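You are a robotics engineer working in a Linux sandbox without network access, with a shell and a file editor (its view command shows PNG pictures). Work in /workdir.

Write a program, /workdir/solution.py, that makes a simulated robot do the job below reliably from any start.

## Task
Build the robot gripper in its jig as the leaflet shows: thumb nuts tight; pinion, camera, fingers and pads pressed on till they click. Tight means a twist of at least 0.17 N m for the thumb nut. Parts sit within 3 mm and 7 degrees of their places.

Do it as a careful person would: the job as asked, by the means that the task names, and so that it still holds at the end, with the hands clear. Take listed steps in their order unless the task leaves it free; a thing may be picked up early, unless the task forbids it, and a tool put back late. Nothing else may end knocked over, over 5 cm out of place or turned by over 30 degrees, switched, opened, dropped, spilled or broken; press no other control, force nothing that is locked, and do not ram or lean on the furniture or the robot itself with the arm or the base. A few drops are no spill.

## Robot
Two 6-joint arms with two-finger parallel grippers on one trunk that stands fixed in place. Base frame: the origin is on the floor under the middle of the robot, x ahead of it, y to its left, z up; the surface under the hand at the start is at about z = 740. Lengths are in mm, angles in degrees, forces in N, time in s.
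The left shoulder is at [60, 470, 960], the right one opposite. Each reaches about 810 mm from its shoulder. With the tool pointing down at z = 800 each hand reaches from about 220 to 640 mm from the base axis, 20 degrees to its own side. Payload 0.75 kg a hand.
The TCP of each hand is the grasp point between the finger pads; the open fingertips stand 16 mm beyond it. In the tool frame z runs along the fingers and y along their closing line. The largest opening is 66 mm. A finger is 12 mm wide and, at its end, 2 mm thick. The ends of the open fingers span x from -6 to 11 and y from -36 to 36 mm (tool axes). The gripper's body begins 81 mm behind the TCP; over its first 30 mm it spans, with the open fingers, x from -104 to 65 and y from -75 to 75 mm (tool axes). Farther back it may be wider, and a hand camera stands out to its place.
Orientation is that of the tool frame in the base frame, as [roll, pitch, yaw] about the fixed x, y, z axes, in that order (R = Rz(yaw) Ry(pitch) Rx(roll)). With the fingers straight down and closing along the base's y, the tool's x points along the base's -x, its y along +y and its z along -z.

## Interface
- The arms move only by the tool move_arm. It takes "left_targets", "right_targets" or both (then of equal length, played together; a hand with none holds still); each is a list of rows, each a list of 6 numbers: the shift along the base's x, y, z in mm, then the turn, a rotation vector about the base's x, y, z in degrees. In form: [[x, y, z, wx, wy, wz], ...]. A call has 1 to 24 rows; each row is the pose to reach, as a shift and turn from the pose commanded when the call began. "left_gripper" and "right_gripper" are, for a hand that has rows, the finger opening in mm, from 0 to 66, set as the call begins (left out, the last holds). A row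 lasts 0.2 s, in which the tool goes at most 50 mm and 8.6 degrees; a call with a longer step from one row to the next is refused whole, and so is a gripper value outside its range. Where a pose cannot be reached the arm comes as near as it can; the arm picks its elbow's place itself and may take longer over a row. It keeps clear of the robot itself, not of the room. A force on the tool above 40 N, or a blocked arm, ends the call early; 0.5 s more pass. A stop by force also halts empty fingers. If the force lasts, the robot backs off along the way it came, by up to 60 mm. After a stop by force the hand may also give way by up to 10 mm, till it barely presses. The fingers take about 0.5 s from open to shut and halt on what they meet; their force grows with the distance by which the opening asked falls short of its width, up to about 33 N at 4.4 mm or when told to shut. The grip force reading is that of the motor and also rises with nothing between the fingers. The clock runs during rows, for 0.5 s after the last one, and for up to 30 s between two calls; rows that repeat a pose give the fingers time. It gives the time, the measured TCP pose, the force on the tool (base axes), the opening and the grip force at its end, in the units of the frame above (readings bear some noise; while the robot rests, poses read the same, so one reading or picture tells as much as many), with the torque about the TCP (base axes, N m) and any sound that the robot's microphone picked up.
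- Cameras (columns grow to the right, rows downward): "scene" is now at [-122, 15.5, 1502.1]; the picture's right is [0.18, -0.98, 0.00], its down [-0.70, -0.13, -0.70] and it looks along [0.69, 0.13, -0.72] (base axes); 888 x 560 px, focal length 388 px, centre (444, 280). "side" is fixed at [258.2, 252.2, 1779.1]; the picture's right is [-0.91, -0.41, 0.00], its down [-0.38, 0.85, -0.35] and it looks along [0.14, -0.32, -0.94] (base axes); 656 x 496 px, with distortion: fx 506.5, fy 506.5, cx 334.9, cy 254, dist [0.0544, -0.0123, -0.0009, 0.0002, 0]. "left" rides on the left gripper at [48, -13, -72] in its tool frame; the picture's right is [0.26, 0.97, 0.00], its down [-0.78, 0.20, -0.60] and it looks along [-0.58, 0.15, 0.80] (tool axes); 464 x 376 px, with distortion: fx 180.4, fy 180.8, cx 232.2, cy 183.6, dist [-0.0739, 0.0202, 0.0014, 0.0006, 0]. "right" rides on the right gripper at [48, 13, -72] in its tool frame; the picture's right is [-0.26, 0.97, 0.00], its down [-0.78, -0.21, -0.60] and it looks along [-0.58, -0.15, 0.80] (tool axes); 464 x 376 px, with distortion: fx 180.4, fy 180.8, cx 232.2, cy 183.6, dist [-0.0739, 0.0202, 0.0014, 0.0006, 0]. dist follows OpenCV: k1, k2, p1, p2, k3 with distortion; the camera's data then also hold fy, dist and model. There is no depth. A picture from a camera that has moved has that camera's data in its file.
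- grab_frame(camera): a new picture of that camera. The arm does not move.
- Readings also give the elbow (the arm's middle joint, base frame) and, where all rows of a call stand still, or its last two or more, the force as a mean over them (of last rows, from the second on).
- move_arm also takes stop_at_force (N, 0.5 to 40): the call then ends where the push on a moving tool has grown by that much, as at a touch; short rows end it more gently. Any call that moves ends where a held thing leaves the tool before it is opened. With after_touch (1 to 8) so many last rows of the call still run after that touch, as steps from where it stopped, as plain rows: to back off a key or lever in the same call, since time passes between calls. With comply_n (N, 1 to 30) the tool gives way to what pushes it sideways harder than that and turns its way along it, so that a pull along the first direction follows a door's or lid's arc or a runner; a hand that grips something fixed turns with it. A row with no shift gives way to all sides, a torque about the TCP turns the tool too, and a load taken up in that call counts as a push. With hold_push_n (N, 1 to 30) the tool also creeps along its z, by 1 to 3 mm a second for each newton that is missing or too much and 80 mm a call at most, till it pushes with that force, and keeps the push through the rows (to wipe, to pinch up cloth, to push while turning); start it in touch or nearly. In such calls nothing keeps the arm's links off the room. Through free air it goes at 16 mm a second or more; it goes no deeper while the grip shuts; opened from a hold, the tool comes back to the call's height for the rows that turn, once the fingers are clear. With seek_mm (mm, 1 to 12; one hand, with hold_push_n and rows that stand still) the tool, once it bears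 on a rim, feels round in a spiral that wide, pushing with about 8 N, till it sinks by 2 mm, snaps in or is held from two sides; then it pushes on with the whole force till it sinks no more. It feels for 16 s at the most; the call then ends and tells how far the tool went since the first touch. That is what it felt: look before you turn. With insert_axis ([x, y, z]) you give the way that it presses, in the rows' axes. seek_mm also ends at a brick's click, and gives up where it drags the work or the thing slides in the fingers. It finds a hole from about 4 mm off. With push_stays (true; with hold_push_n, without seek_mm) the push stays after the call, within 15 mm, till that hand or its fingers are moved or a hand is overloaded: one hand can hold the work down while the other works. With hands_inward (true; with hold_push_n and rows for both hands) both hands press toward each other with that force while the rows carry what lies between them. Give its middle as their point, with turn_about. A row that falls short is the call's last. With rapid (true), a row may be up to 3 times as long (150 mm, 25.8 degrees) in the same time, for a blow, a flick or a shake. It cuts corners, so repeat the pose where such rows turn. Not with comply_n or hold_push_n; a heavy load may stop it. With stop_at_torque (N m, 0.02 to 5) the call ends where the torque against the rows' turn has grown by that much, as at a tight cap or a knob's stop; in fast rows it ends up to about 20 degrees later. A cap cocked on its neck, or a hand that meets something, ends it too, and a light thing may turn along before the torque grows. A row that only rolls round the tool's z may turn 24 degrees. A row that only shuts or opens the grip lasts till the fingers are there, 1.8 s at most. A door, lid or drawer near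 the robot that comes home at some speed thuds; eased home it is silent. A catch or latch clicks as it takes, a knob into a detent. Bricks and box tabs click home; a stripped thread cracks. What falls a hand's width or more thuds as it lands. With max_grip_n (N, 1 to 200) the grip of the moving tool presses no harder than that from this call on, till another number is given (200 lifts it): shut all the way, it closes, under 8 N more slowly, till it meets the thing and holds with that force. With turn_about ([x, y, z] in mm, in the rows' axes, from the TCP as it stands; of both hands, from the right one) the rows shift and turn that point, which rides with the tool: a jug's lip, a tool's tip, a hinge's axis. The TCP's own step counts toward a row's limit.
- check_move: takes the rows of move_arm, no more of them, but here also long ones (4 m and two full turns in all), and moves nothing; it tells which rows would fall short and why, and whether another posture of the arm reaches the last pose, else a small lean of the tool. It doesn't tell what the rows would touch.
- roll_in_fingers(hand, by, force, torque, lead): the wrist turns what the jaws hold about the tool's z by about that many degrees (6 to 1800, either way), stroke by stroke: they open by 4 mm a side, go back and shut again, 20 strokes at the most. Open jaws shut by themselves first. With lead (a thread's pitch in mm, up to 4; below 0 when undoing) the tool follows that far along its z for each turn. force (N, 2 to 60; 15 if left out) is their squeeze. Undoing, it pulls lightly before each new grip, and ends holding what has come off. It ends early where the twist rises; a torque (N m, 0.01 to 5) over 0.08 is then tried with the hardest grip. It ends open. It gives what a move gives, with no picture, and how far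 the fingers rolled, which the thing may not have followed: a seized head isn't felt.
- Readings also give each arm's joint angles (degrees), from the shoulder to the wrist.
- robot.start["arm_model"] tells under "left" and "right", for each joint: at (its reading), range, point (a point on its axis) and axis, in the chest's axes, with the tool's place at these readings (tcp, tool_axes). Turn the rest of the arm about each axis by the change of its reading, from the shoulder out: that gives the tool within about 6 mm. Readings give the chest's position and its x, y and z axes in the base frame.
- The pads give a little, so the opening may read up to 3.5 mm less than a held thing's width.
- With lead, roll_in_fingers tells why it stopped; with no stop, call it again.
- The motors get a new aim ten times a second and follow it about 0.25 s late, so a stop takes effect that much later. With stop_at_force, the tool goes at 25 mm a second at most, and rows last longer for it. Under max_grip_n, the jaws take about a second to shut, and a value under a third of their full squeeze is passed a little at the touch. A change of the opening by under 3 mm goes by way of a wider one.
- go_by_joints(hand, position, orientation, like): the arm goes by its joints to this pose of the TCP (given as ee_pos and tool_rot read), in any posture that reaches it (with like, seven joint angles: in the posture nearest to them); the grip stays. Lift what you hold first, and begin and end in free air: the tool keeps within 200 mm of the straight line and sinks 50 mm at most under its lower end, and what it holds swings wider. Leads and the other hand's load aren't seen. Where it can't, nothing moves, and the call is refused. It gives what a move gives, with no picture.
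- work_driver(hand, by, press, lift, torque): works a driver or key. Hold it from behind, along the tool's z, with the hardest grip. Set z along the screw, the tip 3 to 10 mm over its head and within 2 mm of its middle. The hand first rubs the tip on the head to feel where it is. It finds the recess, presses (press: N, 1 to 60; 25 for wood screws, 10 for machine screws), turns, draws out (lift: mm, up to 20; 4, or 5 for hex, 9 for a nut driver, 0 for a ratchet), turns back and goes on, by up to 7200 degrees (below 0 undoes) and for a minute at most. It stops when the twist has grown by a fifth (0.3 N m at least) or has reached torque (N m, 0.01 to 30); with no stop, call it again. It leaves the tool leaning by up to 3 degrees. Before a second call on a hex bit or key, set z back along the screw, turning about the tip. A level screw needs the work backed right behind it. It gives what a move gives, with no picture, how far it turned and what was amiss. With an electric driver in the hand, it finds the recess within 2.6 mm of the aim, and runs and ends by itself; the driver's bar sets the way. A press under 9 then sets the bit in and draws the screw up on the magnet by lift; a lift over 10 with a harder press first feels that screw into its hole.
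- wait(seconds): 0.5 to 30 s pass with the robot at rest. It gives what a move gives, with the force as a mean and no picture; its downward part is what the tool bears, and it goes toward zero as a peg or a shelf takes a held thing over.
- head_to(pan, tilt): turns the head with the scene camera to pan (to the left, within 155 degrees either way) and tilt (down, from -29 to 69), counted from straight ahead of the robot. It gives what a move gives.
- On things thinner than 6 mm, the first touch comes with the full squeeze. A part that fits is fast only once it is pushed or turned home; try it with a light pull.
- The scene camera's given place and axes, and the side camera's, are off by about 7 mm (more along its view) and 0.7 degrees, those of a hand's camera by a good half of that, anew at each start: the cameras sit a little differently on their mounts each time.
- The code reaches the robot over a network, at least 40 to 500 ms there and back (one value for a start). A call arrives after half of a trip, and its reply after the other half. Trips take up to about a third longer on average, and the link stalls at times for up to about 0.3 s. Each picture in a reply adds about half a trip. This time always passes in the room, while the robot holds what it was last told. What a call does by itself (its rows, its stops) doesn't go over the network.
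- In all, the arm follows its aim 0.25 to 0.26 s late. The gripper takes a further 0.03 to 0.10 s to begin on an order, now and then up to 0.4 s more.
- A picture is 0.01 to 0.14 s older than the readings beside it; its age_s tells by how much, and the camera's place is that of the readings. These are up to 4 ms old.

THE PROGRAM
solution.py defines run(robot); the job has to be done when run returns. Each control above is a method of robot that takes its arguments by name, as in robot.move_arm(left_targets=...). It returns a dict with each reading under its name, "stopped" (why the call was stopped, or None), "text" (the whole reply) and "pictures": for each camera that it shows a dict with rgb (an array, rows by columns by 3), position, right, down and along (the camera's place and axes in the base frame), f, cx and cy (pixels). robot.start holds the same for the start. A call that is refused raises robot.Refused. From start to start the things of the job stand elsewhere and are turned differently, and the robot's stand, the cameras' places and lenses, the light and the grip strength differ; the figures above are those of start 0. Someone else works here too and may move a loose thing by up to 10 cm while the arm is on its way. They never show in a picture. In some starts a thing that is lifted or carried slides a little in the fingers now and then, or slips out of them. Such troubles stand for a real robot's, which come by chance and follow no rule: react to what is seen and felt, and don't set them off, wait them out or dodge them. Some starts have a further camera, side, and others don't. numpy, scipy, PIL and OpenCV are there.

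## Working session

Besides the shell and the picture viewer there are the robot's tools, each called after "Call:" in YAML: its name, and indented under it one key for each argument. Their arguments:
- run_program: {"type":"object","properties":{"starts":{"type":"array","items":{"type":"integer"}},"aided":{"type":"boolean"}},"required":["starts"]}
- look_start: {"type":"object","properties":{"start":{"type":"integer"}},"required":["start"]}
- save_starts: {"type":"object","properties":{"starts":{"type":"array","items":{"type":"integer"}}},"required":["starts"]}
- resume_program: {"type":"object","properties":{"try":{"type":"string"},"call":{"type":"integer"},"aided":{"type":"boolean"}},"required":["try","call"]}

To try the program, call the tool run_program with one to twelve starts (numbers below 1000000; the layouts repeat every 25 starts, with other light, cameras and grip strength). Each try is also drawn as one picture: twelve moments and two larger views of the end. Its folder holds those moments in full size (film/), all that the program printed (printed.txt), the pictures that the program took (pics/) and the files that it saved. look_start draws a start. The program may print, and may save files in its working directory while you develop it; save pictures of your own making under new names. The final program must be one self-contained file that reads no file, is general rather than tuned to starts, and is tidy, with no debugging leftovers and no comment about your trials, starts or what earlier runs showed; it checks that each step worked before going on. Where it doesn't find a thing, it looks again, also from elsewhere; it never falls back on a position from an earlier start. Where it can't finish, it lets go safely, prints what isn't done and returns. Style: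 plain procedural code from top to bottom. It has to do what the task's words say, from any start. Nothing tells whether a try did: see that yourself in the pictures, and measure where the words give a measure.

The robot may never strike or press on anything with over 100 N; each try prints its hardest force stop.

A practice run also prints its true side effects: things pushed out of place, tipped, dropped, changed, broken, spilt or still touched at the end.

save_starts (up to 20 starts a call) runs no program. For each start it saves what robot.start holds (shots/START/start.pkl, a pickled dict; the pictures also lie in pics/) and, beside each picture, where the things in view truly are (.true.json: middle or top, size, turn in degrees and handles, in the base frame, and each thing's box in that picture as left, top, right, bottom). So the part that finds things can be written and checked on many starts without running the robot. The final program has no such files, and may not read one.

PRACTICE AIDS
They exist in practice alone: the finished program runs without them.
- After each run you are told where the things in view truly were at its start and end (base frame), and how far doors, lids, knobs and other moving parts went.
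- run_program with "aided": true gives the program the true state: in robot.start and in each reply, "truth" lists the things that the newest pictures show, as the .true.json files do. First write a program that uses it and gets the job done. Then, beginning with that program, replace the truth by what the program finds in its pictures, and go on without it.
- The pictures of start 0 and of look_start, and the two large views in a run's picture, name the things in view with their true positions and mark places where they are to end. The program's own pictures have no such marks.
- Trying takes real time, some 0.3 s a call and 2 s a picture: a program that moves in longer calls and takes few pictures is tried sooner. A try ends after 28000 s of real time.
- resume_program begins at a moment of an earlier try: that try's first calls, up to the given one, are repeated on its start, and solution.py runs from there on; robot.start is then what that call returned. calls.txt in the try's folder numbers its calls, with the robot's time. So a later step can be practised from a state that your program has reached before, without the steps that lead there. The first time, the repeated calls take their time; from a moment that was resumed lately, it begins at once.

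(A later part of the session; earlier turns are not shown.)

```bash
cd /workdir; cat dev/src/e_arms.py dev/src/h_plan.py
```

```text
# ---------------------------------------------------------------- moving the arms
#
# A joint sags under the arm's weight and sticks within a band about its aim, so each aim is
# set off by that much from the angle that is wanted. A push is asked for by a further offset.

SAG = np.array([0, 0.15, 0.15, 1.4, 0.5, 0])
BAND = np.array([0.17, 0.8, 0.42, 0.05, 0.17, 0.17])
STIFFNESS = np.array([43, 105, 200, 78, 37, 10]) * DEG
MOUNTS = {"left": frame((48.6, -12.8, -73.5), turn(-31.2, -24.0, 72.4)),
          "right": frame((48.6, 12.8, -73.5), turn(-25.7, -33.4, 100.8))}
MARGINS = np.array([3, 3, 9, 3, 4, 3])
TIP = np.array([3.3, 0, 15.8])


def read_pose(hand):
    rotation = Rotation.from_euler("xyz", world.reply[hand + "_tool_rot"], degrees=True)
    return frame(world.reply[hand + "_ee_pos"], rotation.as_matrix())


def sharpened(hand, q, T):
    """Joint angles near q that agree with the finer reading of the tool's pose."""
    rough = chain(hand, q)[0]
    J = jacobian(hand, q, rough[:3, 3])
    return q + np.linalg.solve(J.T @ J + np.eye(6), J.T @ offset(rough, T))


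def read_joints(hand):
    return sharpened(hand, np.delete(world.reply[hand + "_joint angles"], 2) * JOINT_SIGNS[hand], read_pose(hand))


def add_arm(hand):
    q = read_joints(hand)
    arm = Record(hand=hand, side=np.sign(SHOULDERS[hand][1]), q=q, torques=weight_torques(hand, q), errors=np.zeros(15),
                 slot=new_slot(ARM_ERRORS), aim=q, aim_lost=True, opening=66.0, held=None,
                 mount=inverse(read_pose(hand)) @ make_view(world.reply["pictures"][hand]).T)
    world.arms.append(arm)
    arm.tool = add_body("hand", arm, np.eye(4), DRIFT)
    arm.palm = add_body(hand + " palm", arm.tool, np.eye(4), np.zeros(6))
    arm.camera = add_body("camera", arm.tool, MOUNTS[hand], [3.2, 3.2, 3.8, 0.4, 0.4, 0.4])
    arm.tool.shape, arm.tool.halo, arm.palm.halo = fingers_shape(66), 0.6, 3.0


def other_arm(arm):
    return world.arms[arm is world.arms[0]]


def take_reply(reply):
    world.reply = reply
    world.heard += reply["text"]
    for arm in world.arms:
        q = read_joints(arm.hand)
        moved = offset(chain(arm.hand, arm.q)[0], chain(arm.hand, q)[0])
        kept = 0.999 * np.exp(-np.linalg.norm(moved / [250, 250, 250, 50, 50, 50]))
        fade(arm.tool, kept)
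        loosen(arm.tool, DRIFT * np.sqrt(1 - kept ** 2))
        arm.tool.local = nudged(np.eye(4), kept * offset(np.eye(4), arm.tool.local))
        arm.q, arm.torques, arm.opening = q, weight_torques(arm.hand, q), reply[arm.hand + "_opening"]
        arm.tool.shape = fingers_shape(max(round(arm.opening), 0))
    refresh()


def reset_aim(arm):
    """Makes the commanded pose the one that is read now."""
    q = solve_joints(arm.hand, read_pose(arm.hand)).clip(JOINT_LOW - MARGINS, JOINT_HIGH + 1.6)
    T = chain(arm.hand, q)[0]
    try:
        take_reply(world.robot.go_by_joints(
            hand=arm.hand, position=T[:3, 3].tolist(), like=np.insert(q * JOINT_SIGNS[arm.hand], 2, 0).tolist(),
            orientation=Rotation.from_matrix(T[:3, :3]).as_euler("xyz", degrees=True).tolist()))
        arm.aim, arm.aim_lost = q, bool(world.reply["stopped"])
    except world.robot.Refused:
        log('  RESET REFUSED')
        arm.aim_lost = True


def check_loads():
    for arm in world.arms:
        if arm.held and (abs(arm.opening - arm.width) > 4.2 or "left the tool" in world.reply["text"]):
            part, arm.held = arm.held, None
            suppose(part, world.table, standing(*part.T[:2, 3], TABLE, yaw_of(part.T)), np.zeros(6))
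            raise Trouble(f"the {part.kind} slipped out")


def drive(arm, aims, opening=None, rest=0, pace=1.0, **options):
    """Takes the arm's aim through a list of joint angles; tells whether it went all the way."""
    if arm.aim_lost:
        reset_aim(arm)
    path = [arm.aim]
    for aim in aims:
        start, aim = path[-1], np.clip(aim, JOINT_LOW - MARGINS, JOINT_HIGH + 1.6)
        rates = [jacobian(arm.hand, q, chain(arm.hand, q)[1][3]) @ (aim - start) for q in np.linspace(start, aim, 5)]
        rows = max((np.linalg.norm(np.reshape(rates, (-1, 2, 3)), axis=2) / [46, 8]).max(), abs(aim - start).max() / 14)
        count = int(rows / pace) + 1
        path += list(np.linspace(start, aim, count + 1)[1:])
    path = path[1:] + path[-1:] * rest
    if opening is not None:
        options[arm.hand + "_gripper"] = float(np.clip(opening, 0, 66))
    for first in range(0, len(path), 24):
        begin = chain(arm.hand, arm.aim)[0]
        options[arm.hand + "_targets"] = [offset(begin, chain(arm.hand, q)[0]).tolist() for q in path[first:first + 24]]
        take_reply(world.robot.move_arm(**options))
        short = bool(world.reply["stopped"]) or "out of reach" in world.reply["text"]
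        arm.aim, arm.aim_lost = arm.q if short else path[first:first + 24][-1], short or arm.aim_lost
        check_loads()
        if short:
            return False
    return True


def joints_for(arm, T):
    """The joint readings at which the tool truly has a pose, or each of many."""
    q = solve_joints(arm.hand, T @ inverse(arm.tool.local), LINKS + arm.errors[12:])
    return q - arm.errors[:6] - arm.errors[6:12] * (weight_torques(arm.hand, q) if q.ndim == 1 else arm.torques)


def joints_near(arm, T, q):
    return q + wrap(joints_for(arm, T) - q)


def pose_at(arm, q):
    return chain(arm.hand, true_joints(arm, q, arm.torques), LINKS + arm.errors[12:])[0] @ arm.tool.local


def aim_for(arm, q, way):
    """The aim that brings the joints to q when they arrive moving that way (-1 to 1)."""
    return q - weight_torques(arm.hand, q) * SAG + BAND * way


def aim_at(arm, T, near):
    return near + wrap(solve_joints(arm.hand, T) - near)


def aims_through(arm, stations):
    """The aims that take the joints through a list of angles in free air."""
    aims, last, way = [], arm.q, None
    for q in stations:
        before, way = way, np.clip((q - last) / 0.04, -1, 1)
        if before is None or abs(way - before) @ BAND > 0.5:
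            aims.append(aim_for(arm, last, 0.8 * way))
        aims.append(aim_for(arm, q, way))
        last = q

    # A turn of under half a degree is ignored unless it comes by way of a larger one.
    before, after = (chain(arm.hand, aim)[0] for aim in aims[-2:])
    if np.linalg.norm(offset(before, after)[3:]) < 0.6:
        turned = aim_at(arm, frame(before[:3, 3], after[:3, :3]), aims[-1])
        aims[-2:-1] = [turned - [0, 0, 0, 0, 0, np.copysign(1.1, way[5])], turned]
    return aims


def go(arm, stations, opening=None, rest=2, pace=1.0):
    """Takes the joints through a list of angles. After a halt that no obstacle caused, it goes on from there."""
    for _ in range(3):
        if drive(arm, aims_through(arm, stations), opening, rest, pace):
            return
        if world.reply["stopped"] and "left the tool" not in world.reply["text"]:
            break
        stations = stations[max(np.argmin([abs(q - arm.q).max() for q in stations]) - 1, 0):]
    raise Trouble(f"the {arm.hand} arm was stopped on its way")


def glide(arm, poses, opening=None, rest=2, pace=0.3):
    """Takes the tool through poses close by."""
    go(arm, [joints_near(arm, T, arm.q) for T in poses], opening, rest, pace)


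def sink(arm, step, further=0.0):
    """Goes on down by a step, mending small errors on the way. The aim does not turn, as every turn adds scatter."""
    T, places, axes = chain(arm.hand, arm.q)
    outward = np.cross(axes[1], UP)
    slack = (arm.q[0] - arm.aim[0] + BAND[0] * np.clip(step @ axes[1] / 0.3, -1, 1)) * DEG
    sideways = step @ axes[1] + slack * (apply(T, TIP) - places[0]) @ outward
    limit = abs(step[2]) / 6
    shift = sideways * axes[1] + np.clip(step @ outward, -limit, limit) * outward + step[2] * UP
    T = nudged(chain(arm.hand, arm.aim)[0], np.r_[shift, 0, 0, 0])
    aims = [aim_at(arm, raised(T, -depth), arm.aim) for depth in np.arange(0, further + 0.1, 1.25)]
    if not drive(arm, aims, rest=1, pace=0.1):
        raise Trouble(f"the {arm.hand} arm was stopped in a small step")


def push_offset(arm, point, force):
    """The offset of the aims at which a point on the tool bears down with a force."""
    return jacobian(arm.hand, arm.q, point)[2] * -force / 1000 / DEG / STIFFNESS


def relax(arm):
    """Takes all push out of the aims, so that the arm stays where it is."""
    drive(arm, [aim_for(arm, arm.q, 0)], pace=0.6)


def grip(arm, opening, squeeze=200.0):
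    for _ in range(2):
        if drive(arm, [arm.aim], opening, rest=3, max_grip_n=squeeze):
            break


def leaning(heading, lean, roll=0.0):
    """The tool's axes when its fingers point down and by lean toward a heading."""
    return about(2, heading) @ about(1, -np.asarray(lean)) @ np.diag([-1.0, 1, -1]) @ about(2, roll)


def heading_to(arm, point):
    return np.arctan2(point[1] - SHOULDERS[arm.hand][1], point[0] - SHOULDERS[arm.hand][0]) / DEG


def within_limits(q):
    return ((q > JOINT_LOW) & (q < JOINT_HIGH)).all(-1)


def parking(arm):
    return frame((330, 400 * arm.side, 980), leaning(-15 * arm.side, 10))


# ---------------------------------------------------------------- room for the hands

def obstacles(arm, *spared):
    """All that this arm's hand must keep clear of, but the table."""
    spared = (arm.tool, arm.palm, arm.held, *spared)
    return [body for body in solid_bodies() if body not in spared] + [world.leaflet, world.trunk]


def things_around(part):
    return [body for body in (world.jig, world.housing, *world.parts) if body.known and body is not part] + [world.leaflet]


def bottom_of(shape, T):
    return (shape.corners @ T[2, :3]).min() + T[2, 3]


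def top_of(shape, T):
    return (shape.corners @ T[2, :3]).max() + T[2, 3]


def hand_room(arm, T, opening, bodies, cap):
    """The gap around a hand at a pose; its palm counts as a little larger than it is."""
    palm = min(clearance(arm.palm.shape, T, bodies, cap + 5), bottom_of(arm.palm.shape, T) - TABLE) - 5
    return min(palm, clearance(fingers_shape(round(opening)), T, bodies, cap))


def way_is_clear(arm, start, end, opening, margin):
    bodies = obstacles(arm)
    for q in np.linspace(start, end, int((abs(end - start) / [2.5, 2.5, 3, 7, 7, 14]).max()) + 2):
        T = pose_at(arm, q)
        loads = [(fingers_shape(round(max(width, 0))), T) for width in (arm.opening, opening)] + [(arm.palm.shape, T)]
        loads += [(arm.held.shape, T @ arm.held.local)] if arm.held else []
        if any(min(bottom_of(*load) - TABLE, clearance(*load, bodies, margin)) < margin for load in loads):
            return False
    return True


def travel(arm, T, opening=None, rest=2):
    """Takes the tool to a pose: up, over by the lowest way that is clear, and down."""
    ends = arm.tool.T, T
    for margin, level in itertools.product((14, 6), np.arange(min(end[2, 3] for end in ends), TABLE + 340, 25)):
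        start, end = (joints_near(arm, raised(pose, max(level - pose[2, 3], 0)), q).clip(JOINT_LOW - [0, 0, 5, 0, 0, 0], JOINT_HIGH)
                      for pose, q in zip(ends, (arm.q, joints_for(arm, T))))
        if way_is_clear(arm, start, end, arm.opening if opening is None else opening, margin):
            if level > ends[0][2, 3] + 3:
                go(arm, [start], rest=0, pace=0.6)
            return go(arm, [end] + [joints_for(arm, T)] * int(level > T[2, 3]), opening, rest, 0.8)
    raise Trouble(f"the {arm.hand} arm has no clear way")


def park(arm):
    if np.linalg.norm(offset(arm.tool.T, parking(arm))[:3]) > 40:
        travel(arm, parking(arm), rest=0)


def strain(arm, poses):
    """How ill each of many tool poses suits an arm; infinite for those out of its reach."""
    q = joints_for(arm, poses)
    beyond = [(q[..., 1] - 57) / 6, (50 - q[..., 2]) / 14, (30 - q[..., 4]) / 12, (q[..., 4] - 105) / 12,
              (abs(q[..., 3]) - 145) / 20, (abs(q[..., 5]) - 145) / 20, np.arccos(np.clip(-poses[..., 2, 2], -1, 1)) / DEG / 40]
    heel = poses @ np.array([(-106, y, z, 1) for y in (-22, 22) for z in (-95, -117)] + [(-23, y, -90, 1) for y in (-70, 70)]).T
    on_trunk = ((heel[..., 0, :] < 200) & (heel[..., 2, :] < 855)).any(-1)
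    return np.where(within_limits(q) & ~on_trunk, np.square(np.maximum(beyond, 0)).sum(0), np.inf)


def frames(positions, rotations):
    poses = np.tile(np.eye(4), (len(positions), 1, 1))
    poses[:, :3, :3], poses[:, :3, 3] = rotations, positions
    return poses


def viewpoint(arm, points, spared, other_eyes, shunned=(), elevation=35):
    """A tool pose from which the hand's camera sees some points well, across the lines of sight of some other eyes."""
    middle, bodies = points.mean(0), obstacles(arm) + list(shunned)
    heading, lean, roll, away = np.array(list(itertools.product(
        range(0, 360, 15), (0, 15, 30, 42, 54, 66), (0, 45, -45, 90, -90, 180), (50, 70, 100, 140)))).T
    R = leaning(heading, lean, roll)
    poses = frames(middle - R[:, :, 0] * 12 - R[:, :, 2] * away[:, None], R)
    cameras = poses @ arm.camera.local
    eyes = cameras[:, :3, 3]
    seen = (points - eyes[:, None]) @ cameras[:, :3, :3]
    sight = unit(eyes - middle)
    cost = 0.1 * strain(arm, poses) + away / 50 + ((np.arcsin(sight[:, 2]) / DEG - elevation) / 20) ** 2
    cost += abs(joints_for(arm, poses) - arm.q).max(1) / 250
    cost += 8 * (abs(seen[..., :2]) > seen[..., 2:] * [1.15, 0.9]).any(2).mean(1)
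    cost += sum(3 * (sight @ unit(eye - middle)) ** 2 for eye in other_eyes)
    for outermost in ((3, -34, 16, 1), (3, 34, 16, 1), (0, -70, -81, 1), (0, 70, -81, 1)):
        spots = (poses @ outermost)[:, :3]
        cost[spots[:, 2] < TABLE + 28] = np.inf
        for body in bodies:
            near = np.isfinite(cost) & (np.linalg.norm(spots - apply(body.T, body.shape.middle), axis=1) < body.shape.radius + 24)
            cost[near] += np.where(gaps(body.shape, apply(inverse(body.T), spots[near])).min(1) < 24, np.inf, 0)
    screens, order = [body for body in bodies if body not in spared], np.argsort(cost)[:min(np.isfinite(cost).sum(), 200)]
    for k in order:
        fingers = Record(shape=fingers_shape(66), T=poses[k], halo=0.6)
        cost[k] += 4 * (1 - unhidden(Record(T=cameras[k]), points, screens + [fingers]).mean())
    for k in order[np.argsort(cost[order])]:
        if all(hand_room(arm, raised(poses[k], up), 66, bodies, 16) >= 16 for up in (-4, 30, 70)):
            return poses[k]
    return None


# ---------------------------------------------------------------- choosing grips
#
# A hand can only reach the jig with its fingers leaning. Where no one grip suits both the place
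# of a part and its seat, the part is set down on the table and gripped anew, by either hand.

# Where the fingertips take a part: how far along its x, how far ahead and how high they are, the heading
# along which the jaws lie, the part's width there, and a drawback. Makeshift grips only bring it nearer.
MAKESHIFT = 4
SITES = {"battery": [(0, 0, 27, 90, 18, 0), (0, 0, 27, 0, 32, 0), (0, 0, 33.5, 90, 18, 9)],
         "controller": [(0, 0, 27, 90, 14, 0), (0, 0, 27, 0, 38, 0), (0, 0, 33.5, 90, 14, 9)],
         "servo": [(0, 0, 27, 0, 20, 0), (0, 0, 27, 90, 40, 0), (0, 0, 33.5, 90, 40, 9)],
         "deck": [(0, 0, 2.5, 0, 58, 0), (-30, 0, 2.5, 0, 58, 2)],
         "cover": [(0, 0, 1.2, 0, 58, 0), (-30, 0, 1.2, 0, 58, 3)] + [(0, 2, 6.6, way, 6, 4) for way in range(40, 141, 25)],
         "pinion": [(0, 0, 3, 0, 17, 0), (0, 3, 6, 0, 17, 4)],
         "roller": [(0, 2, 4.5, 0, 12, 0), (0, 3, 6.5, 0, 12, 4)],
         "spacer": [(0, 0, 4, 0, 16, 0), (0, 3, 7.5, 0, 16, 4)],
         "camera": [(0, 0, 4, 0, 24, 0), (0, 3, 8.5, 0, 24, 2), (0, 3, 14.4, 0, 15, 4)],
         "nut": [(0, 0, 13, 0, 24, 0), (0, 3, 16.5, 0, 24, 2)],
         "rack": [(0, 0, 18, way, 10, 0) for way in (0, 90)] + [(0, 2, 26, way, 10, 4) for way in (0, 90)],
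         "finger": [(0, 0, 6, 0, 22, 0), (0, 0, 6, 90, 22, 0), (-1, 0, 22, 0, 21, 0),
                    (-4.7, 0, 49, 0, 16, 4), (-4.7, 0, 49, 90, 8, 4)],
         "pad": [(0, 0, 10, 0, 24, 0), (0, 0, 10, 90, 16, 0), (0, 1, 18, 0, 24, 2), (0, 1, 18, 90, 16, 2),
                 (0, 2, 13, 22, 26, 6), (0, 2, 13, 45, 26, 6), (0, 2, 13, 135, 26, 6), (0, 2, 13, 158, 26, 6)]}


@functools.cache
def grips_of(kind, upright):
    """Tool poses in a part's own frame, the width that each spans, and their drawbacks."""
    most, grips = 60 if upright else 176, []
    for (x, ahead, z, heading, width, drawback), lean, roll in itertools.product(
            SITES[kind.split()[-1]], range(0 if kind in SYMMETRY else -most, most + 1, 4 if upright else 8), (0, 180)):
        R = leaning(heading, lean, roll)
        deeper = np.interp(abs(lean), [56, 80, 100, 124], [0, 2.5, 2.5, 0])
        tip = about(2, heading) @ [ahead * np.sign(lean), 0, z + 4.9 * abs(R[2, 0])] + [x, 0, 0]
        grips.append((frame(tip - R @ (TIP - deeper * UP), R), width, drawback))
    return [np.array(column) for column in zip(*grips)]


def stances(kind, T):
    """The poses that are the same as T for this part."""
    period = SYMMETRY.get(kind, 360)
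    if period == 0 and abs(T[2, 2]) < 0.9:
        T, period = T @ standing(0, 0, 0, np.arctan2(T[2, 1], T[2, 0]) / DEG), 180
    return [T @ standing(0, 0, 0, yaw) for yaw in range(0, 360, period or 10)]


def free_spots(part):
    """Places on the table with room around them."""
    taken = np.vstack([apply(body.T, body.shape.probes[::3])[:, :2] for body in [world.jig, *world.parts]
                       if body.known and body is not part])
    spots = np.mgrid[300:580:20, -400:401:20].reshape(2, -1).T
    room = np.array([np.linalg.norm(taken - spot, axis=1).min() for spot in spots])
    chosen = []
    for k in np.argsort(abs(spots[:, 0] - 420) / 20 - room.clip(0, 75)):
        if room[k] > 35 and all(np.linalg.norm(spots[k] - spot) > 70 for spot in chosen):
            chosen.append(spots[k])
    return chosen


def opening_at(arm, part, T, width):
    """The widest useful opening with which the hand can come down on a part, and the room that is left then."""
    for spare in (12, 8, 5):
        room = min(hand_room(arm, raised(T, up), min(width + spare, 66), things_around(part), 8) for up in (0, 15, 35))
        if room > 3:
            break
    return min(width + spare, 66), room - (12 - spare) / 4


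def shortfall(arm, part, T, width):
    """How far above a part's seat the hand has to let go of it, and the room that it has there."""
    bodies = things_around(part)
    for short in [THREAD] if part.seat.fixing == "screw" else np.arange(0, part.seat.drop + 0.1, 1.5):
        room = min(hand_room(arm, raised(T, short + up), min(width + 4, 66), bodies, 2) for up in (0, 10, 25))
        if room > 1:
            break
    return short, room


def crowding(arm, part, pose, T, width, group):
    """What it costs that things are in the way of a grip at a part's place (group 0), its seat (1) or on the table."""
    if group == 1:
        short, room = shortfall(arm, part, T, width)
        return 0.2 * short + 4 * max(1 - room, 0) ** 2 if room > -1.5 else np.inf
    if group > 1 and clearance(part.shape, pose, things_around(part), 12) < 12:
        return np.inf
    room = opening_at(arm, part, T, width)[1]
    return (8 - room) ** 2 / 12 if room > -1 and bottom_of(fingers_shape(width), T) > TABLE + 0.3 else np.inf


def cheapest_route(cost, groups):
    """The hops (arm, pose taken at, grip, pose left at) that lead from group 0 to group 1."""
    firsts = np.flatnonzero(np.diff(groups, prepend=-1))
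    left = np.where(groups == 1, 0, np.inf).astype(np.float32)
    for _ in range(5):
        leaving = cost + left[:, None]
        taking = cost + leaving.min(1, keepdims=True) + 3
        before, left = left, np.minimum(left, np.minimum.reduceat(taking.min((0, 2)), firsts)[groups])
        if left[0] == before[0] < np.inf:
            break
    route, group = [], 0
    while group != 1 and left[0] < np.inf:
        members = np.flatnonzero(groups == group)
        arm, member, hold = np.unravel_index(taking[:, members].argmin(), taking[:, members].shape)
        route.append((arm, members[member], hold, leaving[arm, :, hold].argmin()))
        group = groups[route[-1][3]]
    return route


def plan_hop(part, whim):
    """The first hop of the best way to bring a part to its seat; some whim leads to other ways than before."""
    upright = tilt_of(part.T) < 20
    holds, widths, drawbacks = grips_of(part.kind, upright)
    firm, drawbacks = drawbacks < MAKESHIFT, drawbacks + whim * RANDOM.random(len(holds))
    places = [part.T, seat_pose(part)]
    for spot, rest in itertools.product(free_spots(part)[:24 if upright else 10], rests_of(part.kind)[:1 if upright else None]):
        period = max(SYMMETRY.get(part.kind, 360), 1) if abs(rest[2, 2]) > 0.99 else 360
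        places += [standing(*spot, TABLE, yaw) @ rest for yaw in range(0, period, 15 if upright else 30)]
    groups, poses = map(np.array, zip(*[(k, T) for k, place in enumerate(places) for T in stances(part.kind, place)]))
    cost = np.full((2, len(poses), len(holds)), np.inf, np.float32)
    for k, (group, pose) in enumerate(zip(groups, poses)):
        tools = pose @ holds
        level = (abs(tools[:, 2, 1]) < (0.1 if group else 0.35)) & (-tools[:, 2, 2] > (0.48, 0.54, 0.65)[min(group, 2)])
        level &= firm | (group != 1)
        for side, arm in enumerate(world.arms):
            cost[side, k, level] = strain(arm, tools[level]) + drawbacks[level] + np.linalg.norm(pose[:3, 3] - part.T[:3, 3]) / 400
            if group == 1:
                cost[side, k, level] += 1.5 * strain(arm, raised(pose, part.seat.mouth + 15) @ holds[level])
            if group == 1 and part.seat.fixing == "screw":
                turned = pose @ standing(0, 0, 0, -60) @ holds[level]
                wraps = abs(joints_for(arm, turned) - joints_for(arm, tools[level])).max(1, initial=0) > 170
                cost[side, k, level] += np.where(wraps, np.inf, strain(arm, turned))
    checked = set()
    while route := cheapest_route(cost, groups):
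        entries = {(side, k, hold) for side, start, hold, end in route for k in (start, end)} - checked
        if not entries:
            side, start, hold, end = route[0]
            spin = inverse(poses[end]) @ places[groups[end]]
            return Record(arm=world.arms[side], start=poses[start] @ spin, hold=inverse(spin) @ holds[hold], width=widths[hold],
                          goal=places[groups[end]], last=groups[end] == 1)
        for side, k, hold in entries:
            cost[side, k, hold] += crowding(world.arms[side], part, poses[k], poses[k] @ holds[hold], widths[hold], groups[k])
        checked |= entries
    raise Trouble(f"no grip brings the {part.kind} to its place")


# ---------------------------------------------------------------- the leaflet's steps
#
# Each part in its order: the part that guides it; its x, y, z and turn on that one; how high above
# this seat it meets its guide; how far it may slide down by itself; and how it is made fast.

STEPS = [("battery", "housing", (-50, 0, 4.5, 0), 31.5, 12, None),
         ("controller", "housing", (34, 0, 4.5, 0), 31.5, 12, None),
         ("servo", "housing", (-10, 0, 4.5, 0), 31.5, 12, None),
         ("deck", "housing", (0, 0, 36.6, 0), 43, 3, None),
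         ("pinion", "servo", (10, 0, 44.4, 0), 10.5, 0, "click"),
         ("blue rack", "deck", (-37.9, 0, 11.5, 180), 4.8, 0, None),
         ("orange rack", "deck", (37.9, 0, 11.5, 0), 4.8, 0, None),
         ("spacer", "housing", (-72, 0, 48.2, 0), 31.4, 6, None),
         ("spacer", "housing", (72, 0, 48.2, 0), 31.4, 6, None),
         ("roller", "deck", (0, 23.95, 11.5, 0), 10.5, 6, None),
         ("roller", "deck", (0, -23.6, 11.5, 0), 10.5, 6, None),
         ("cover", "housing", (0, 0, 61.2, 0), 19.2, 0, None),
         ("palm camera", "cover", (0, 0, 7, 0), 7.9, 0, "click"),
         ("thumb nut", "housing", (-72, 0, 68.5, 0), 11.1, 0, "screw"),
         ("thumb nut", "housing", (72, 0, 68.5, 0), 11.1, 0, "screw"),
         ("blue finger", "blue rack", (0, 0, 21, 0), 11.5, 0, "click"),
         ("orange finger", "orange rack", (0, 0, 21, 0), 11.5, 0, "click"),
         ("blue pad", "blue finger", (-4.7, 0, 40, 0), 19.2, 0, "click"),
         ("orange pad", "orange finger", (-4.7, 0, 40, 0), 19.2, 0, "click")]
THREAD = 6.2


def seat_pose(part):
    return part.seat.base.T @ part.seat.local


def over_seat(part, height):
    return seat_pose(part) @ frame(height * UP)


def height_of(part):
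    return (inverse(seat_pose(part)) @ part.T)[2, 3]


def lift_of(part):
    """How far the highest side of a part is above its seat."""
    return (apply(inverse(seat_pose(part)) @ part.T, part.shape.corners) - part.shape.corners)[:, 2].max()


def rack_under(part):
    """The rack on which a part rides, if any."""
    while part is not world.housing and not part.kind.endswith("rack"):
        part = part.seat.base
    return None if part is world.housing else part


def place_of(part):
    return part.T if part is world.housing else place_of(part.seat.base) @ part.seat.local


def rack_error(part):
    """How far a part that rides on a rack has to go along the housing to be in its place."""
    return (place_of(part) - part.T)[:3, 3] @ world.housing.T[:3, 0] if rack_under(part) else 0.0
```

```bash
cd /workdir; cat dev/src/d_world.py dev/src/f_look.py dev/harness.py; cat dev/e
```

```text
# ---------------------------------------------------------------- the arms' geometry

SHOULDERS = {"left": np.array([60.0, 470.0, 960.0]), "right": np.array([60.0, -470.0, 960.0])}
JOINT_SIGNS = {"left": np.array([-1, 1, 1, -1, 1, -1]), "right": np.ones(6)}
LINKS = np.array([305.85, 300.0, 199.74])
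ELBOW_BEND = 11.227
JOINT_LOW = np.array([-170, -95, 27, -168, 7, -169])
JOINT_HIGH = np.array([170, 68.2, 172, 168, 120, 169])


def about(axis, degrees):
    """Rotation matrices about the x, y or z axis (0, 1, 2) for one angle or many."""
    angle = np.asarray(degrees, float) * DEG
    i, j = (axis + 1) % 3, (axis + 2) % 3
    R = np.zeros(angle.shape + (3, 3))
    R[..., axis, axis] = 1
    R[..., i, i] = R[..., j, j] = np.cos(angle)
    R[..., j, i], R[..., i, j] = np.sin(angle), -np.sin(angle)
    return R


def chain(hand, q, links=LINKS):
    """The tool's pose, the places of shoulder, elbow, wrist and TCP, and the six joint axes."""
    waist = about(2, q[0])
    forearm = waist @ about(1, q[1] + q[2])
    rolled = forearm @ about(2, q[3])
    tool = rolled @ about(1, q[4]) @ about(2, q[5])
    ways = np.array([waist @ about(1, q[1] + ELBOW_BEND)[:, 2], forearm[:, 2], tool[:, 2]])
    places = np.cumsum(np.vstack([SHOULDERS[hand], ways * links[:, None]]), axis=0)
    return frame(places[3], tool), places, np.array([UP, waist[:, 1], waist[:, 1], ways[1], rolled[:, 1], ways[2]])


def solve_joints(hand, T, links=LINKS):
    """Joint angles for one tool pose or many; out of reach, the elbow comes out nearly straight."""
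    wrist = T[..., :3, 3] - T[..., :3, 2] * links[2] - SHOULDERS[hand]
    bend = np.arccos(np.clip((dot(wrist, wrist) - links[0] ** 2 - links[1] ** 2) / (2 * links[0] * links[1]), -1, 0.978))
    waist = np.arctan2(wrist[..., 1], wrist[..., 0]) / DEG
    upper = (np.arctan2(np.hypot(wrist[..., 0], wrist[..., 1]), wrist[..., 2])
             - np.arctan2(links[1] * np.sin(bend), links[0] + links[1] * np.cos(bend))) / DEG
    M = np.swapaxes(about(2, waist) @ about(1, upper + bend / DEG), -1, -2) @ T[..., :3, :3]
    return np.stack([waist, upper - ELBOW_BEND, bend / DEG + ELBOW_BEND, np.arctan2(M[..., 1, 2], M[..., 0, 2]) / DEG,
                     np.arccos(np.clip(M[..., 2, 2], -1, 1)) / DEG, np.arctan2(M[..., 2, 1], -M[..., 2, 0]) / DEG], -1)


def jacobian(hand, q, point):
    """The step (mm, degrees) of a point on the tool per degree of each joint."""
    _, places, axes = chain(hand, q)
    return np.c_[np.cross(axes, point - places[[0, 0, 1, 2, 2, 2]]) * DEG, axes].T


def weight_torques(hand, q):
    """Roughly the torque of the arm's own weight about each joint, in N m."""
    _, places, axes = chain(hand, q)
    lumps = places[:3] + np.diff(places, axis=0) * np.array([[0.7], [0.55], [0.45]])
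    return np.array([np.array([8.0, 7.3, 7.0])[link:] @ np.cross(UP, lumps[link:] - places[link]) @ axis / 1000
                     for link, axis in zip((0, 0, 1, 2, 2, 2), axes)])


# ---------------------------------------------------------------- what is known of the world
#
# Every body hangs on a parent: the table, the housing, a tool. One Kalman filter holds how
# unsure each of these poses is, together with each arm's errors: six joint offsets, six
# flexes under its own weight and three link lengths.

TABLE = 740.0
PIVOT = np.array([500.0, 0.0, 780.0])
ARM_ERRORS = [1.2, 1.2, 1.2, 3, 3, 3.5, 0, 0.05, 0.08, 0.3, 0.3, 0, 1, 1, 0.7]
DRIFT = np.array([1.0, 1.0, 1.0, 0.3, 0.3, 0.3])
world = Record()


def new_slot(sigma):
    start = len(world.cov)
    world.cov = block_diag(world.cov, np.diag(np.square(sigma)))
    return slice(start, len(world.cov))


def own_twists(T):
    """Turns a step in a pose's own axes into a shift and a turn about PIVOT."""
    twists = np.zeros((6, 6))
    x, y, z = (T[:3, 3] - PIVOT) * DEG
    twists[:3, :3] = twists[3:, 3:] = T[:3, :3]
    twists[:3, 3:] = np.array([[0, -z, y], [z, 0, -x], [-y, x, 0]]) @ T[:3, :3]
    return twists


def add_body(kind, parent, local, sigma):
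    body = Record(kind=kind, parent=parent, local=local, slot=new_slot(sigma), halo=-0.08,
                  shape=shape_of(kind) if kind in MODELS else None, known=True, built=False)
    world.bodies.append(body)
    refresh()
    return body


def true_joints(arm, q, torques):
    return q + arm.errors[:6] + arm.errors[6:12] * torques


def refresh():
    """Works out each body's pose T, and J, how that pose moves with the filter's state."""
    for body in world.bodies:
        body.T = None
    for arm in world.arms:
        T, arm.places, axes = chain(arm.hand, true_joints(arm, arm.q, arm.torques), LINKS + arm.errors[12:])
        twists = np.c_[np.cross(arm.places[[0, 0, 1, 2, 2, 2]] - PIVOT, axes) * DEG, axes].T
        stretches = np.c_[unit(np.diff(arm.places, axis=0)), np.zeros((3, 3))].T
        arm.T, arm.J = T, np.zeros((6, len(world.cov)))
        arm.J[:, arm.slot] = np.c_[twists, twists * arm.torques, stretches]
    for body in world.bodies:
        work_out(body)


def work_out(body):
    if body.T is not None:
        return
    if body.parent is None:
        body.T, body.J = body.local, np.zeros((6, len(world.cov)))
    else:
        work_out(body.parent)
        body.T, body.J = body.parent.T @ body.local, body.parent.J.copy()
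    body.J[:, body.slot] += own_twists(body.T)


def remember():
    return [body.local for body in world.bodies], [arm.errors for arm in world.arms]


def correct(memory, step):
    """Sets the state to a remembered one plus a step."""
    for body, local in zip(world.bodies, memory[0]):
        own = step[body.slot]
        body.local = local @ frame(own[:3], turn(*own[3:])) if own.any() else local
    for arm, errors in zip(world.arms, memory[1]):
        arm.errors = errors + step[arm.slot]
    refresh()


def save_state():
    return remember(), world.cov.copy()


def load_state(state):
    world.cov = state[1].copy()
    correct(state[0], np.zeros(len(world.cov)))


def loosen(body, sigma, axes=None):
    """Adds doubt about a body's pose, in its own axes or in those of another pose."""
    spread = np.diag(sigma) if axes is None else np.linalg.solve(own_twists(body.T), own_twists(axes)) * sigma
    world.cov[body.slot, body.slot] += spread @ spread.T


def fade(body, kept):
    world.cov[body.slot] *= kept
    world.cov[:, body.slot] *= kept


def suppose(body, parent, T, sigma):
    """Forgets what was known of a body's pose and starts from a guess."""
    body.parent, body.local = parent, T if parent is None else inverse(parent.T) @ T
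    fade(body, 0.0)
    loosen(body, sigma)
    refresh()


def hang(body, parent, sigma):
    """Lets a body ride on another parent from now on."""
    change = np.eye(len(world.cov))
    change[body.slot] = np.linalg.solve(own_twists(body.T), body.J - parent.J)
    world.cov = change @ world.cov @ change.T
    body.parent, body.local = parent, inverse(parent.T) @ body.T
    loosen(body, sigma)
    refresh()


def doubt(body, other):
    """Standard deviations of one body's pose against another's, in its own axes."""
    H = np.linalg.solve(own_twists(body.T), body.J - other.J)
    return np.sqrt(np.maximum(dot(H @ world.cov, H), 0))


def solid_bodies():
    return [body for body in world.bodies if body.shape is not None and body.known]


# ---------------------------------------------------------------- looking

def snap(arm):
    reply = world.robot.grab_frame(camera=arm.hand)
    view = make_view(reply["pictures"][arm.hand])
    world.heard += reply["text"]
    arm.q = sharpened(arm.hand, arm.q, view.T @ inverse(arm.mount))
    refresh()
    view.camera, view.T = arm.camera, arm.camera.T
    return view


def in_the_way(view, body):
    """The bodies that may hide a part of this one."""
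    bodies = [other for other in solid_bodies() if other is not body
              and not (other.kind.endswith("palm") and other.parent is view.camera.parent)] + [body]
    towards = np.array([apply(other.T, other.shape.middle) for other in bodies]) - view.T[:3, 3]
    away, radius = np.linalg.norm(towards, axis=1), np.array([other.shape.radius + 3 for other in bodies])
    half = np.where(radius < away, np.arcsin(np.minimum(radius / away, 1)), np.pi)
    apart = np.arccos(np.clip(unit(towards) @ unit(towards[-1]), -1, 1))
    return list(itertools.compress(bodies, (apart < half + half[-1]) & (away - radius < away[-1] + radius[-1])))


def evidence(view, body, line, reach):
    """What the edges near an outline say of the body's pose: information, pull, and how well they fit."""
    found, clear = find_edges(view, line, reach)
    J = np.c_[np.einsum("nij,nj->ni", lever(line.points, PIVOT, line.slopes), line.normal), line.contour]
    near = 1 / (1 + (found / max(reach / 3.5, 0.5)) ** 2)
    weight = clear * near ** 1.5 * np.minimum(line.length, 6) / 3 / max(reach / 5, 0.4) ** 2
    A, g = J.T @ (J * weight[:, None]), J.T @ (weight * found)

    # Blur makes an outline look a little wider or narrower, and no model is exact.
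    width = A[:6, 6] / (A[6, 6] + 1 / 0.25 ** 2)
    A, g = A[:6, :6] - np.outer(width, A[6, :6]), g[:6] - width * g[6]
    middle = body.T @ frame(body.shape.middle)
    flaw = np.c_[own_twists(middle) * np.repeat([0.08, 0.2 / body.shape.radius / DEG], 3),
                 np.r_[middle[:3, 3] - view.T[:3, 3], 0, 0, 0] * 0.15 / body.shape.radius]
    soften = np.linalg.inv(np.eye(6) + A @ flaw @ flaw.T)
    share = line.length * np.where(line.contour, 1.0, 0.5)
    return soften @ A, soften @ g, np.sqrt(clear) * (abs(found) < 1.0) @ share / share.sum()


def observe(view, body, least=0.45, keep=True):
    """Finds a body near where it is expected and, if it fits well enough, takes that in. Returns the fit."""
    view.T = view.camera.T
    if not in_picture(view, project(view, apply(body.T, body.shape.corners))[0]).any():
        return None
    others = in_the_way(view, body)
    line = outline(view, body, others)
    if line.length.sum() < 25:
        return None
    memory, step = remember(), np.zeros(len(world.cov))
    H = body.J - view.camera.J
    S = H @ world.cov @ H.T + 1e-8 * np.eye(6)
    J = np.einsum("nij,nj->ni", lever(line.points, PIVOT, line.slopes), line.normal)
    if np.sqrt(np.mean(dot(J @ S, J))) > 1.2:
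        wanted = inverse(view.T) @ search(view, body, line, np.linalg.cholesky(S) * 1.3) @ body.T
        for _ in range(3):
            motion = view.camera.T @ wanted @ inverse(body.T)
            step += world.cov @ H.T @ np.linalg.solve(S + 1e-3 * np.eye(6), offset(frame(PIVOT), motion @ frame(PIVOT)))
            correct(memory, step)
    for reach in (4, 3, 2, 1.5):
        view.T, H = view.camera.T, body.J - view.camera.J
        line = outline(view, body, others, line.index if reach in (3, 1.5) else None)
        if line.length.sum() < 20:
            fit = 0.0
            break
        A, g, fit = evidence(view, body, line, reach)
        gain = world.cov @ H.T @ np.linalg.inv(np.eye(6) + A @ H @ world.cov @ H.T)
        step = gain @ (g + A @ H @ step)
        correct(memory, step)
    if keep and fit >= least:
        world.cov = world.cov - gain @ A @ (H @ world.cov)
        world.cov = (world.cov + world.cov.T) / 2
    else:
        correct(memory, 0 * step)
    view.T = view.camera.T
    return fit


"""development wrapper: logs calls, saves pictures with the state of the filter"""
import sys,time,traceback
sys.path.insert(0,'/workdir/dev')
import lib
from lib import *
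cv2.setNumThreads(1)
LF=open('log.txt','w');PF=open('pics.pks','wb');OF=open('obs.pks','wb');MOVES=[];NP=[0]
def log(*a): print(f"[{world.reply['time_s']:.0f}]",*a,file=LF,flush=True)
lib.log=log
_snap,_drive,_observe=lib.snap,lib.drive,lib.observe
TAG=[''];CAP=[4200]
def scene_state(): return [(b.kind,b.T.copy(),b.parent.opening if b.kind=='hand' else None) for b in solid_bodies()]
def snap(arm):
    v=_snap(arm)
    pickle.dump(dict(jpg=cv2.imencode('.jpg',v.rgb[...,::-1],[cv2.IMWRITE_JPEG_QUALITY,98,cv2.IMWRITE_JPEG_SAMPLING_FACTOR,cv2.IMWRITE_JPEG_SAMPLING_FACTOR_444])[1],f=v.f,c=v.c,dist=v.dist,T=v.T,tool=arm.tool.T,op=arm.opening,cam=arm.hand,tag=TAG[0],n=NP[0],t=world.reply['time_s'],bodies=scene_state()),PF);PF.flush()
    v.n=NP[0];NP[0]+=1;return v
def drive(arm,aims,*a,**k):
    q0,a0=arm.q,arm.aim;r=_drive(arm,aims,*a,**k);MOVES.append(dict(h=arm.hand,q0=q0,a0=a0,aim=arm.aim,q=arm.q,tag=TAG[0],t=world.reply['time_s'],pose=read_pose(arm.hand),args=(a,k),reply={x:y for x,y in world.reply.items() if x not in('pictures','truth')}))
    if not r:log('SHORT',q0,aims[-1],arm.q)
    return r
def observe(view,body,*a,**k):
    T=inverse(view.camera.T)@body.T;f=_observe(view,body,*a,**k)
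    if f is not None and k.get('keep',True):
        pickle.dump((getattr(view,'n',-1),body.kind,inverse(view.camera.T)@body.T,f),OF);OF.flush()
        B=view.camera.T@T;log('   obs',getattr(view,'n','-'),getattr(view.camera.parent.parent,'hand','s')[0],body.kind,round(f,2),offset(B,body.T))
    return f
lib.snap,lib.drive,lib.observe=snap,drive,observe
def guarded(f):
    def run(robot):
        try:f(robot)
        except Exception:print(traceback.format_exc()[-600:]);log(traceback.format_exc())
        finally:pickle.dump(MOVES,open('moves.pkl','wb'));log('cpu',round(time.process_time()))
    return run
class Counted:
    def __init__(s,robot,n=0):s.r=robot;s.n=n;s.start=robot.start;s.Refused=robot.Refused
    def __getattr__(s,k):
        def f(**a):
            if world.reply['time_s']>CAP[0] or os.path.exists('STOP'):raise RuntimeError('time cap')
            s.n+=1;r=getattr(s.r,k)(**a)
            if k!='grab_frame':
                for l in r['text'].split('\n'):
                    if any(w in l.lower() for w in('sound','heard','click','thud','crack','micro','slip','left the','reach','stopped')):log('SOUND',l[:300])
            if 'truth' in r:world.truth=r['truth']
            return r
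        return f
def checkpoint(name):
    d={k:v for k,v in vars(world).items() if k!='robot'};d['reply']={k:v for k,v in d['reply'].items() if k!='pictures'}
    sh={b:b.shape for b in world.bodies}
    for b in sh:b.shape=None
    pickle.dump((world.robot.n,d),open(f'cp_{name}.pkl','wb'));log('CHECKPOINT',name,'call',world.robot.n)
    for b in sh:b.shape=sh[b]
def restore(robot,path):
    n,d=pickle.load(open(glob.glob('/workdir/runs/'+path)[0],'rb'));vars(world).update(d);world.robot=Counted(robot,n)
    for b in world.bodies:b.shape=shape_of(b.kind) if b.kind in MODELS else None
    for p,(kind,base,place,mouth,drop,fixing) in zip(world.parts,STEPS):
        if not p.built:vars(p.seat).update(local=standing(*place),mouth=mouth,drop=drop,fixing=fixing)
    for a in world.arms:a.aim_lost=True
    take_reply(dict(d['reply'],text=''))
def said(name):
    return [(*t['centre'],t.get('yaw')) for t in getattr(world,'truth',[]) if name in t['name'] and not (name=='cover' and 'spacer' in t['name'])]
lib.said=said

def step(part):
    k=world.parts.index(part);checkpoint(k+2*part.built);TAG[0]=part.kind
log.step=step
#!/bin/bash
# e <<EOF : run an edit script
cd /workdir/dev; (echo "import sys;sys.path.insert(0,'.');from ed import *"; cat) | python -
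```

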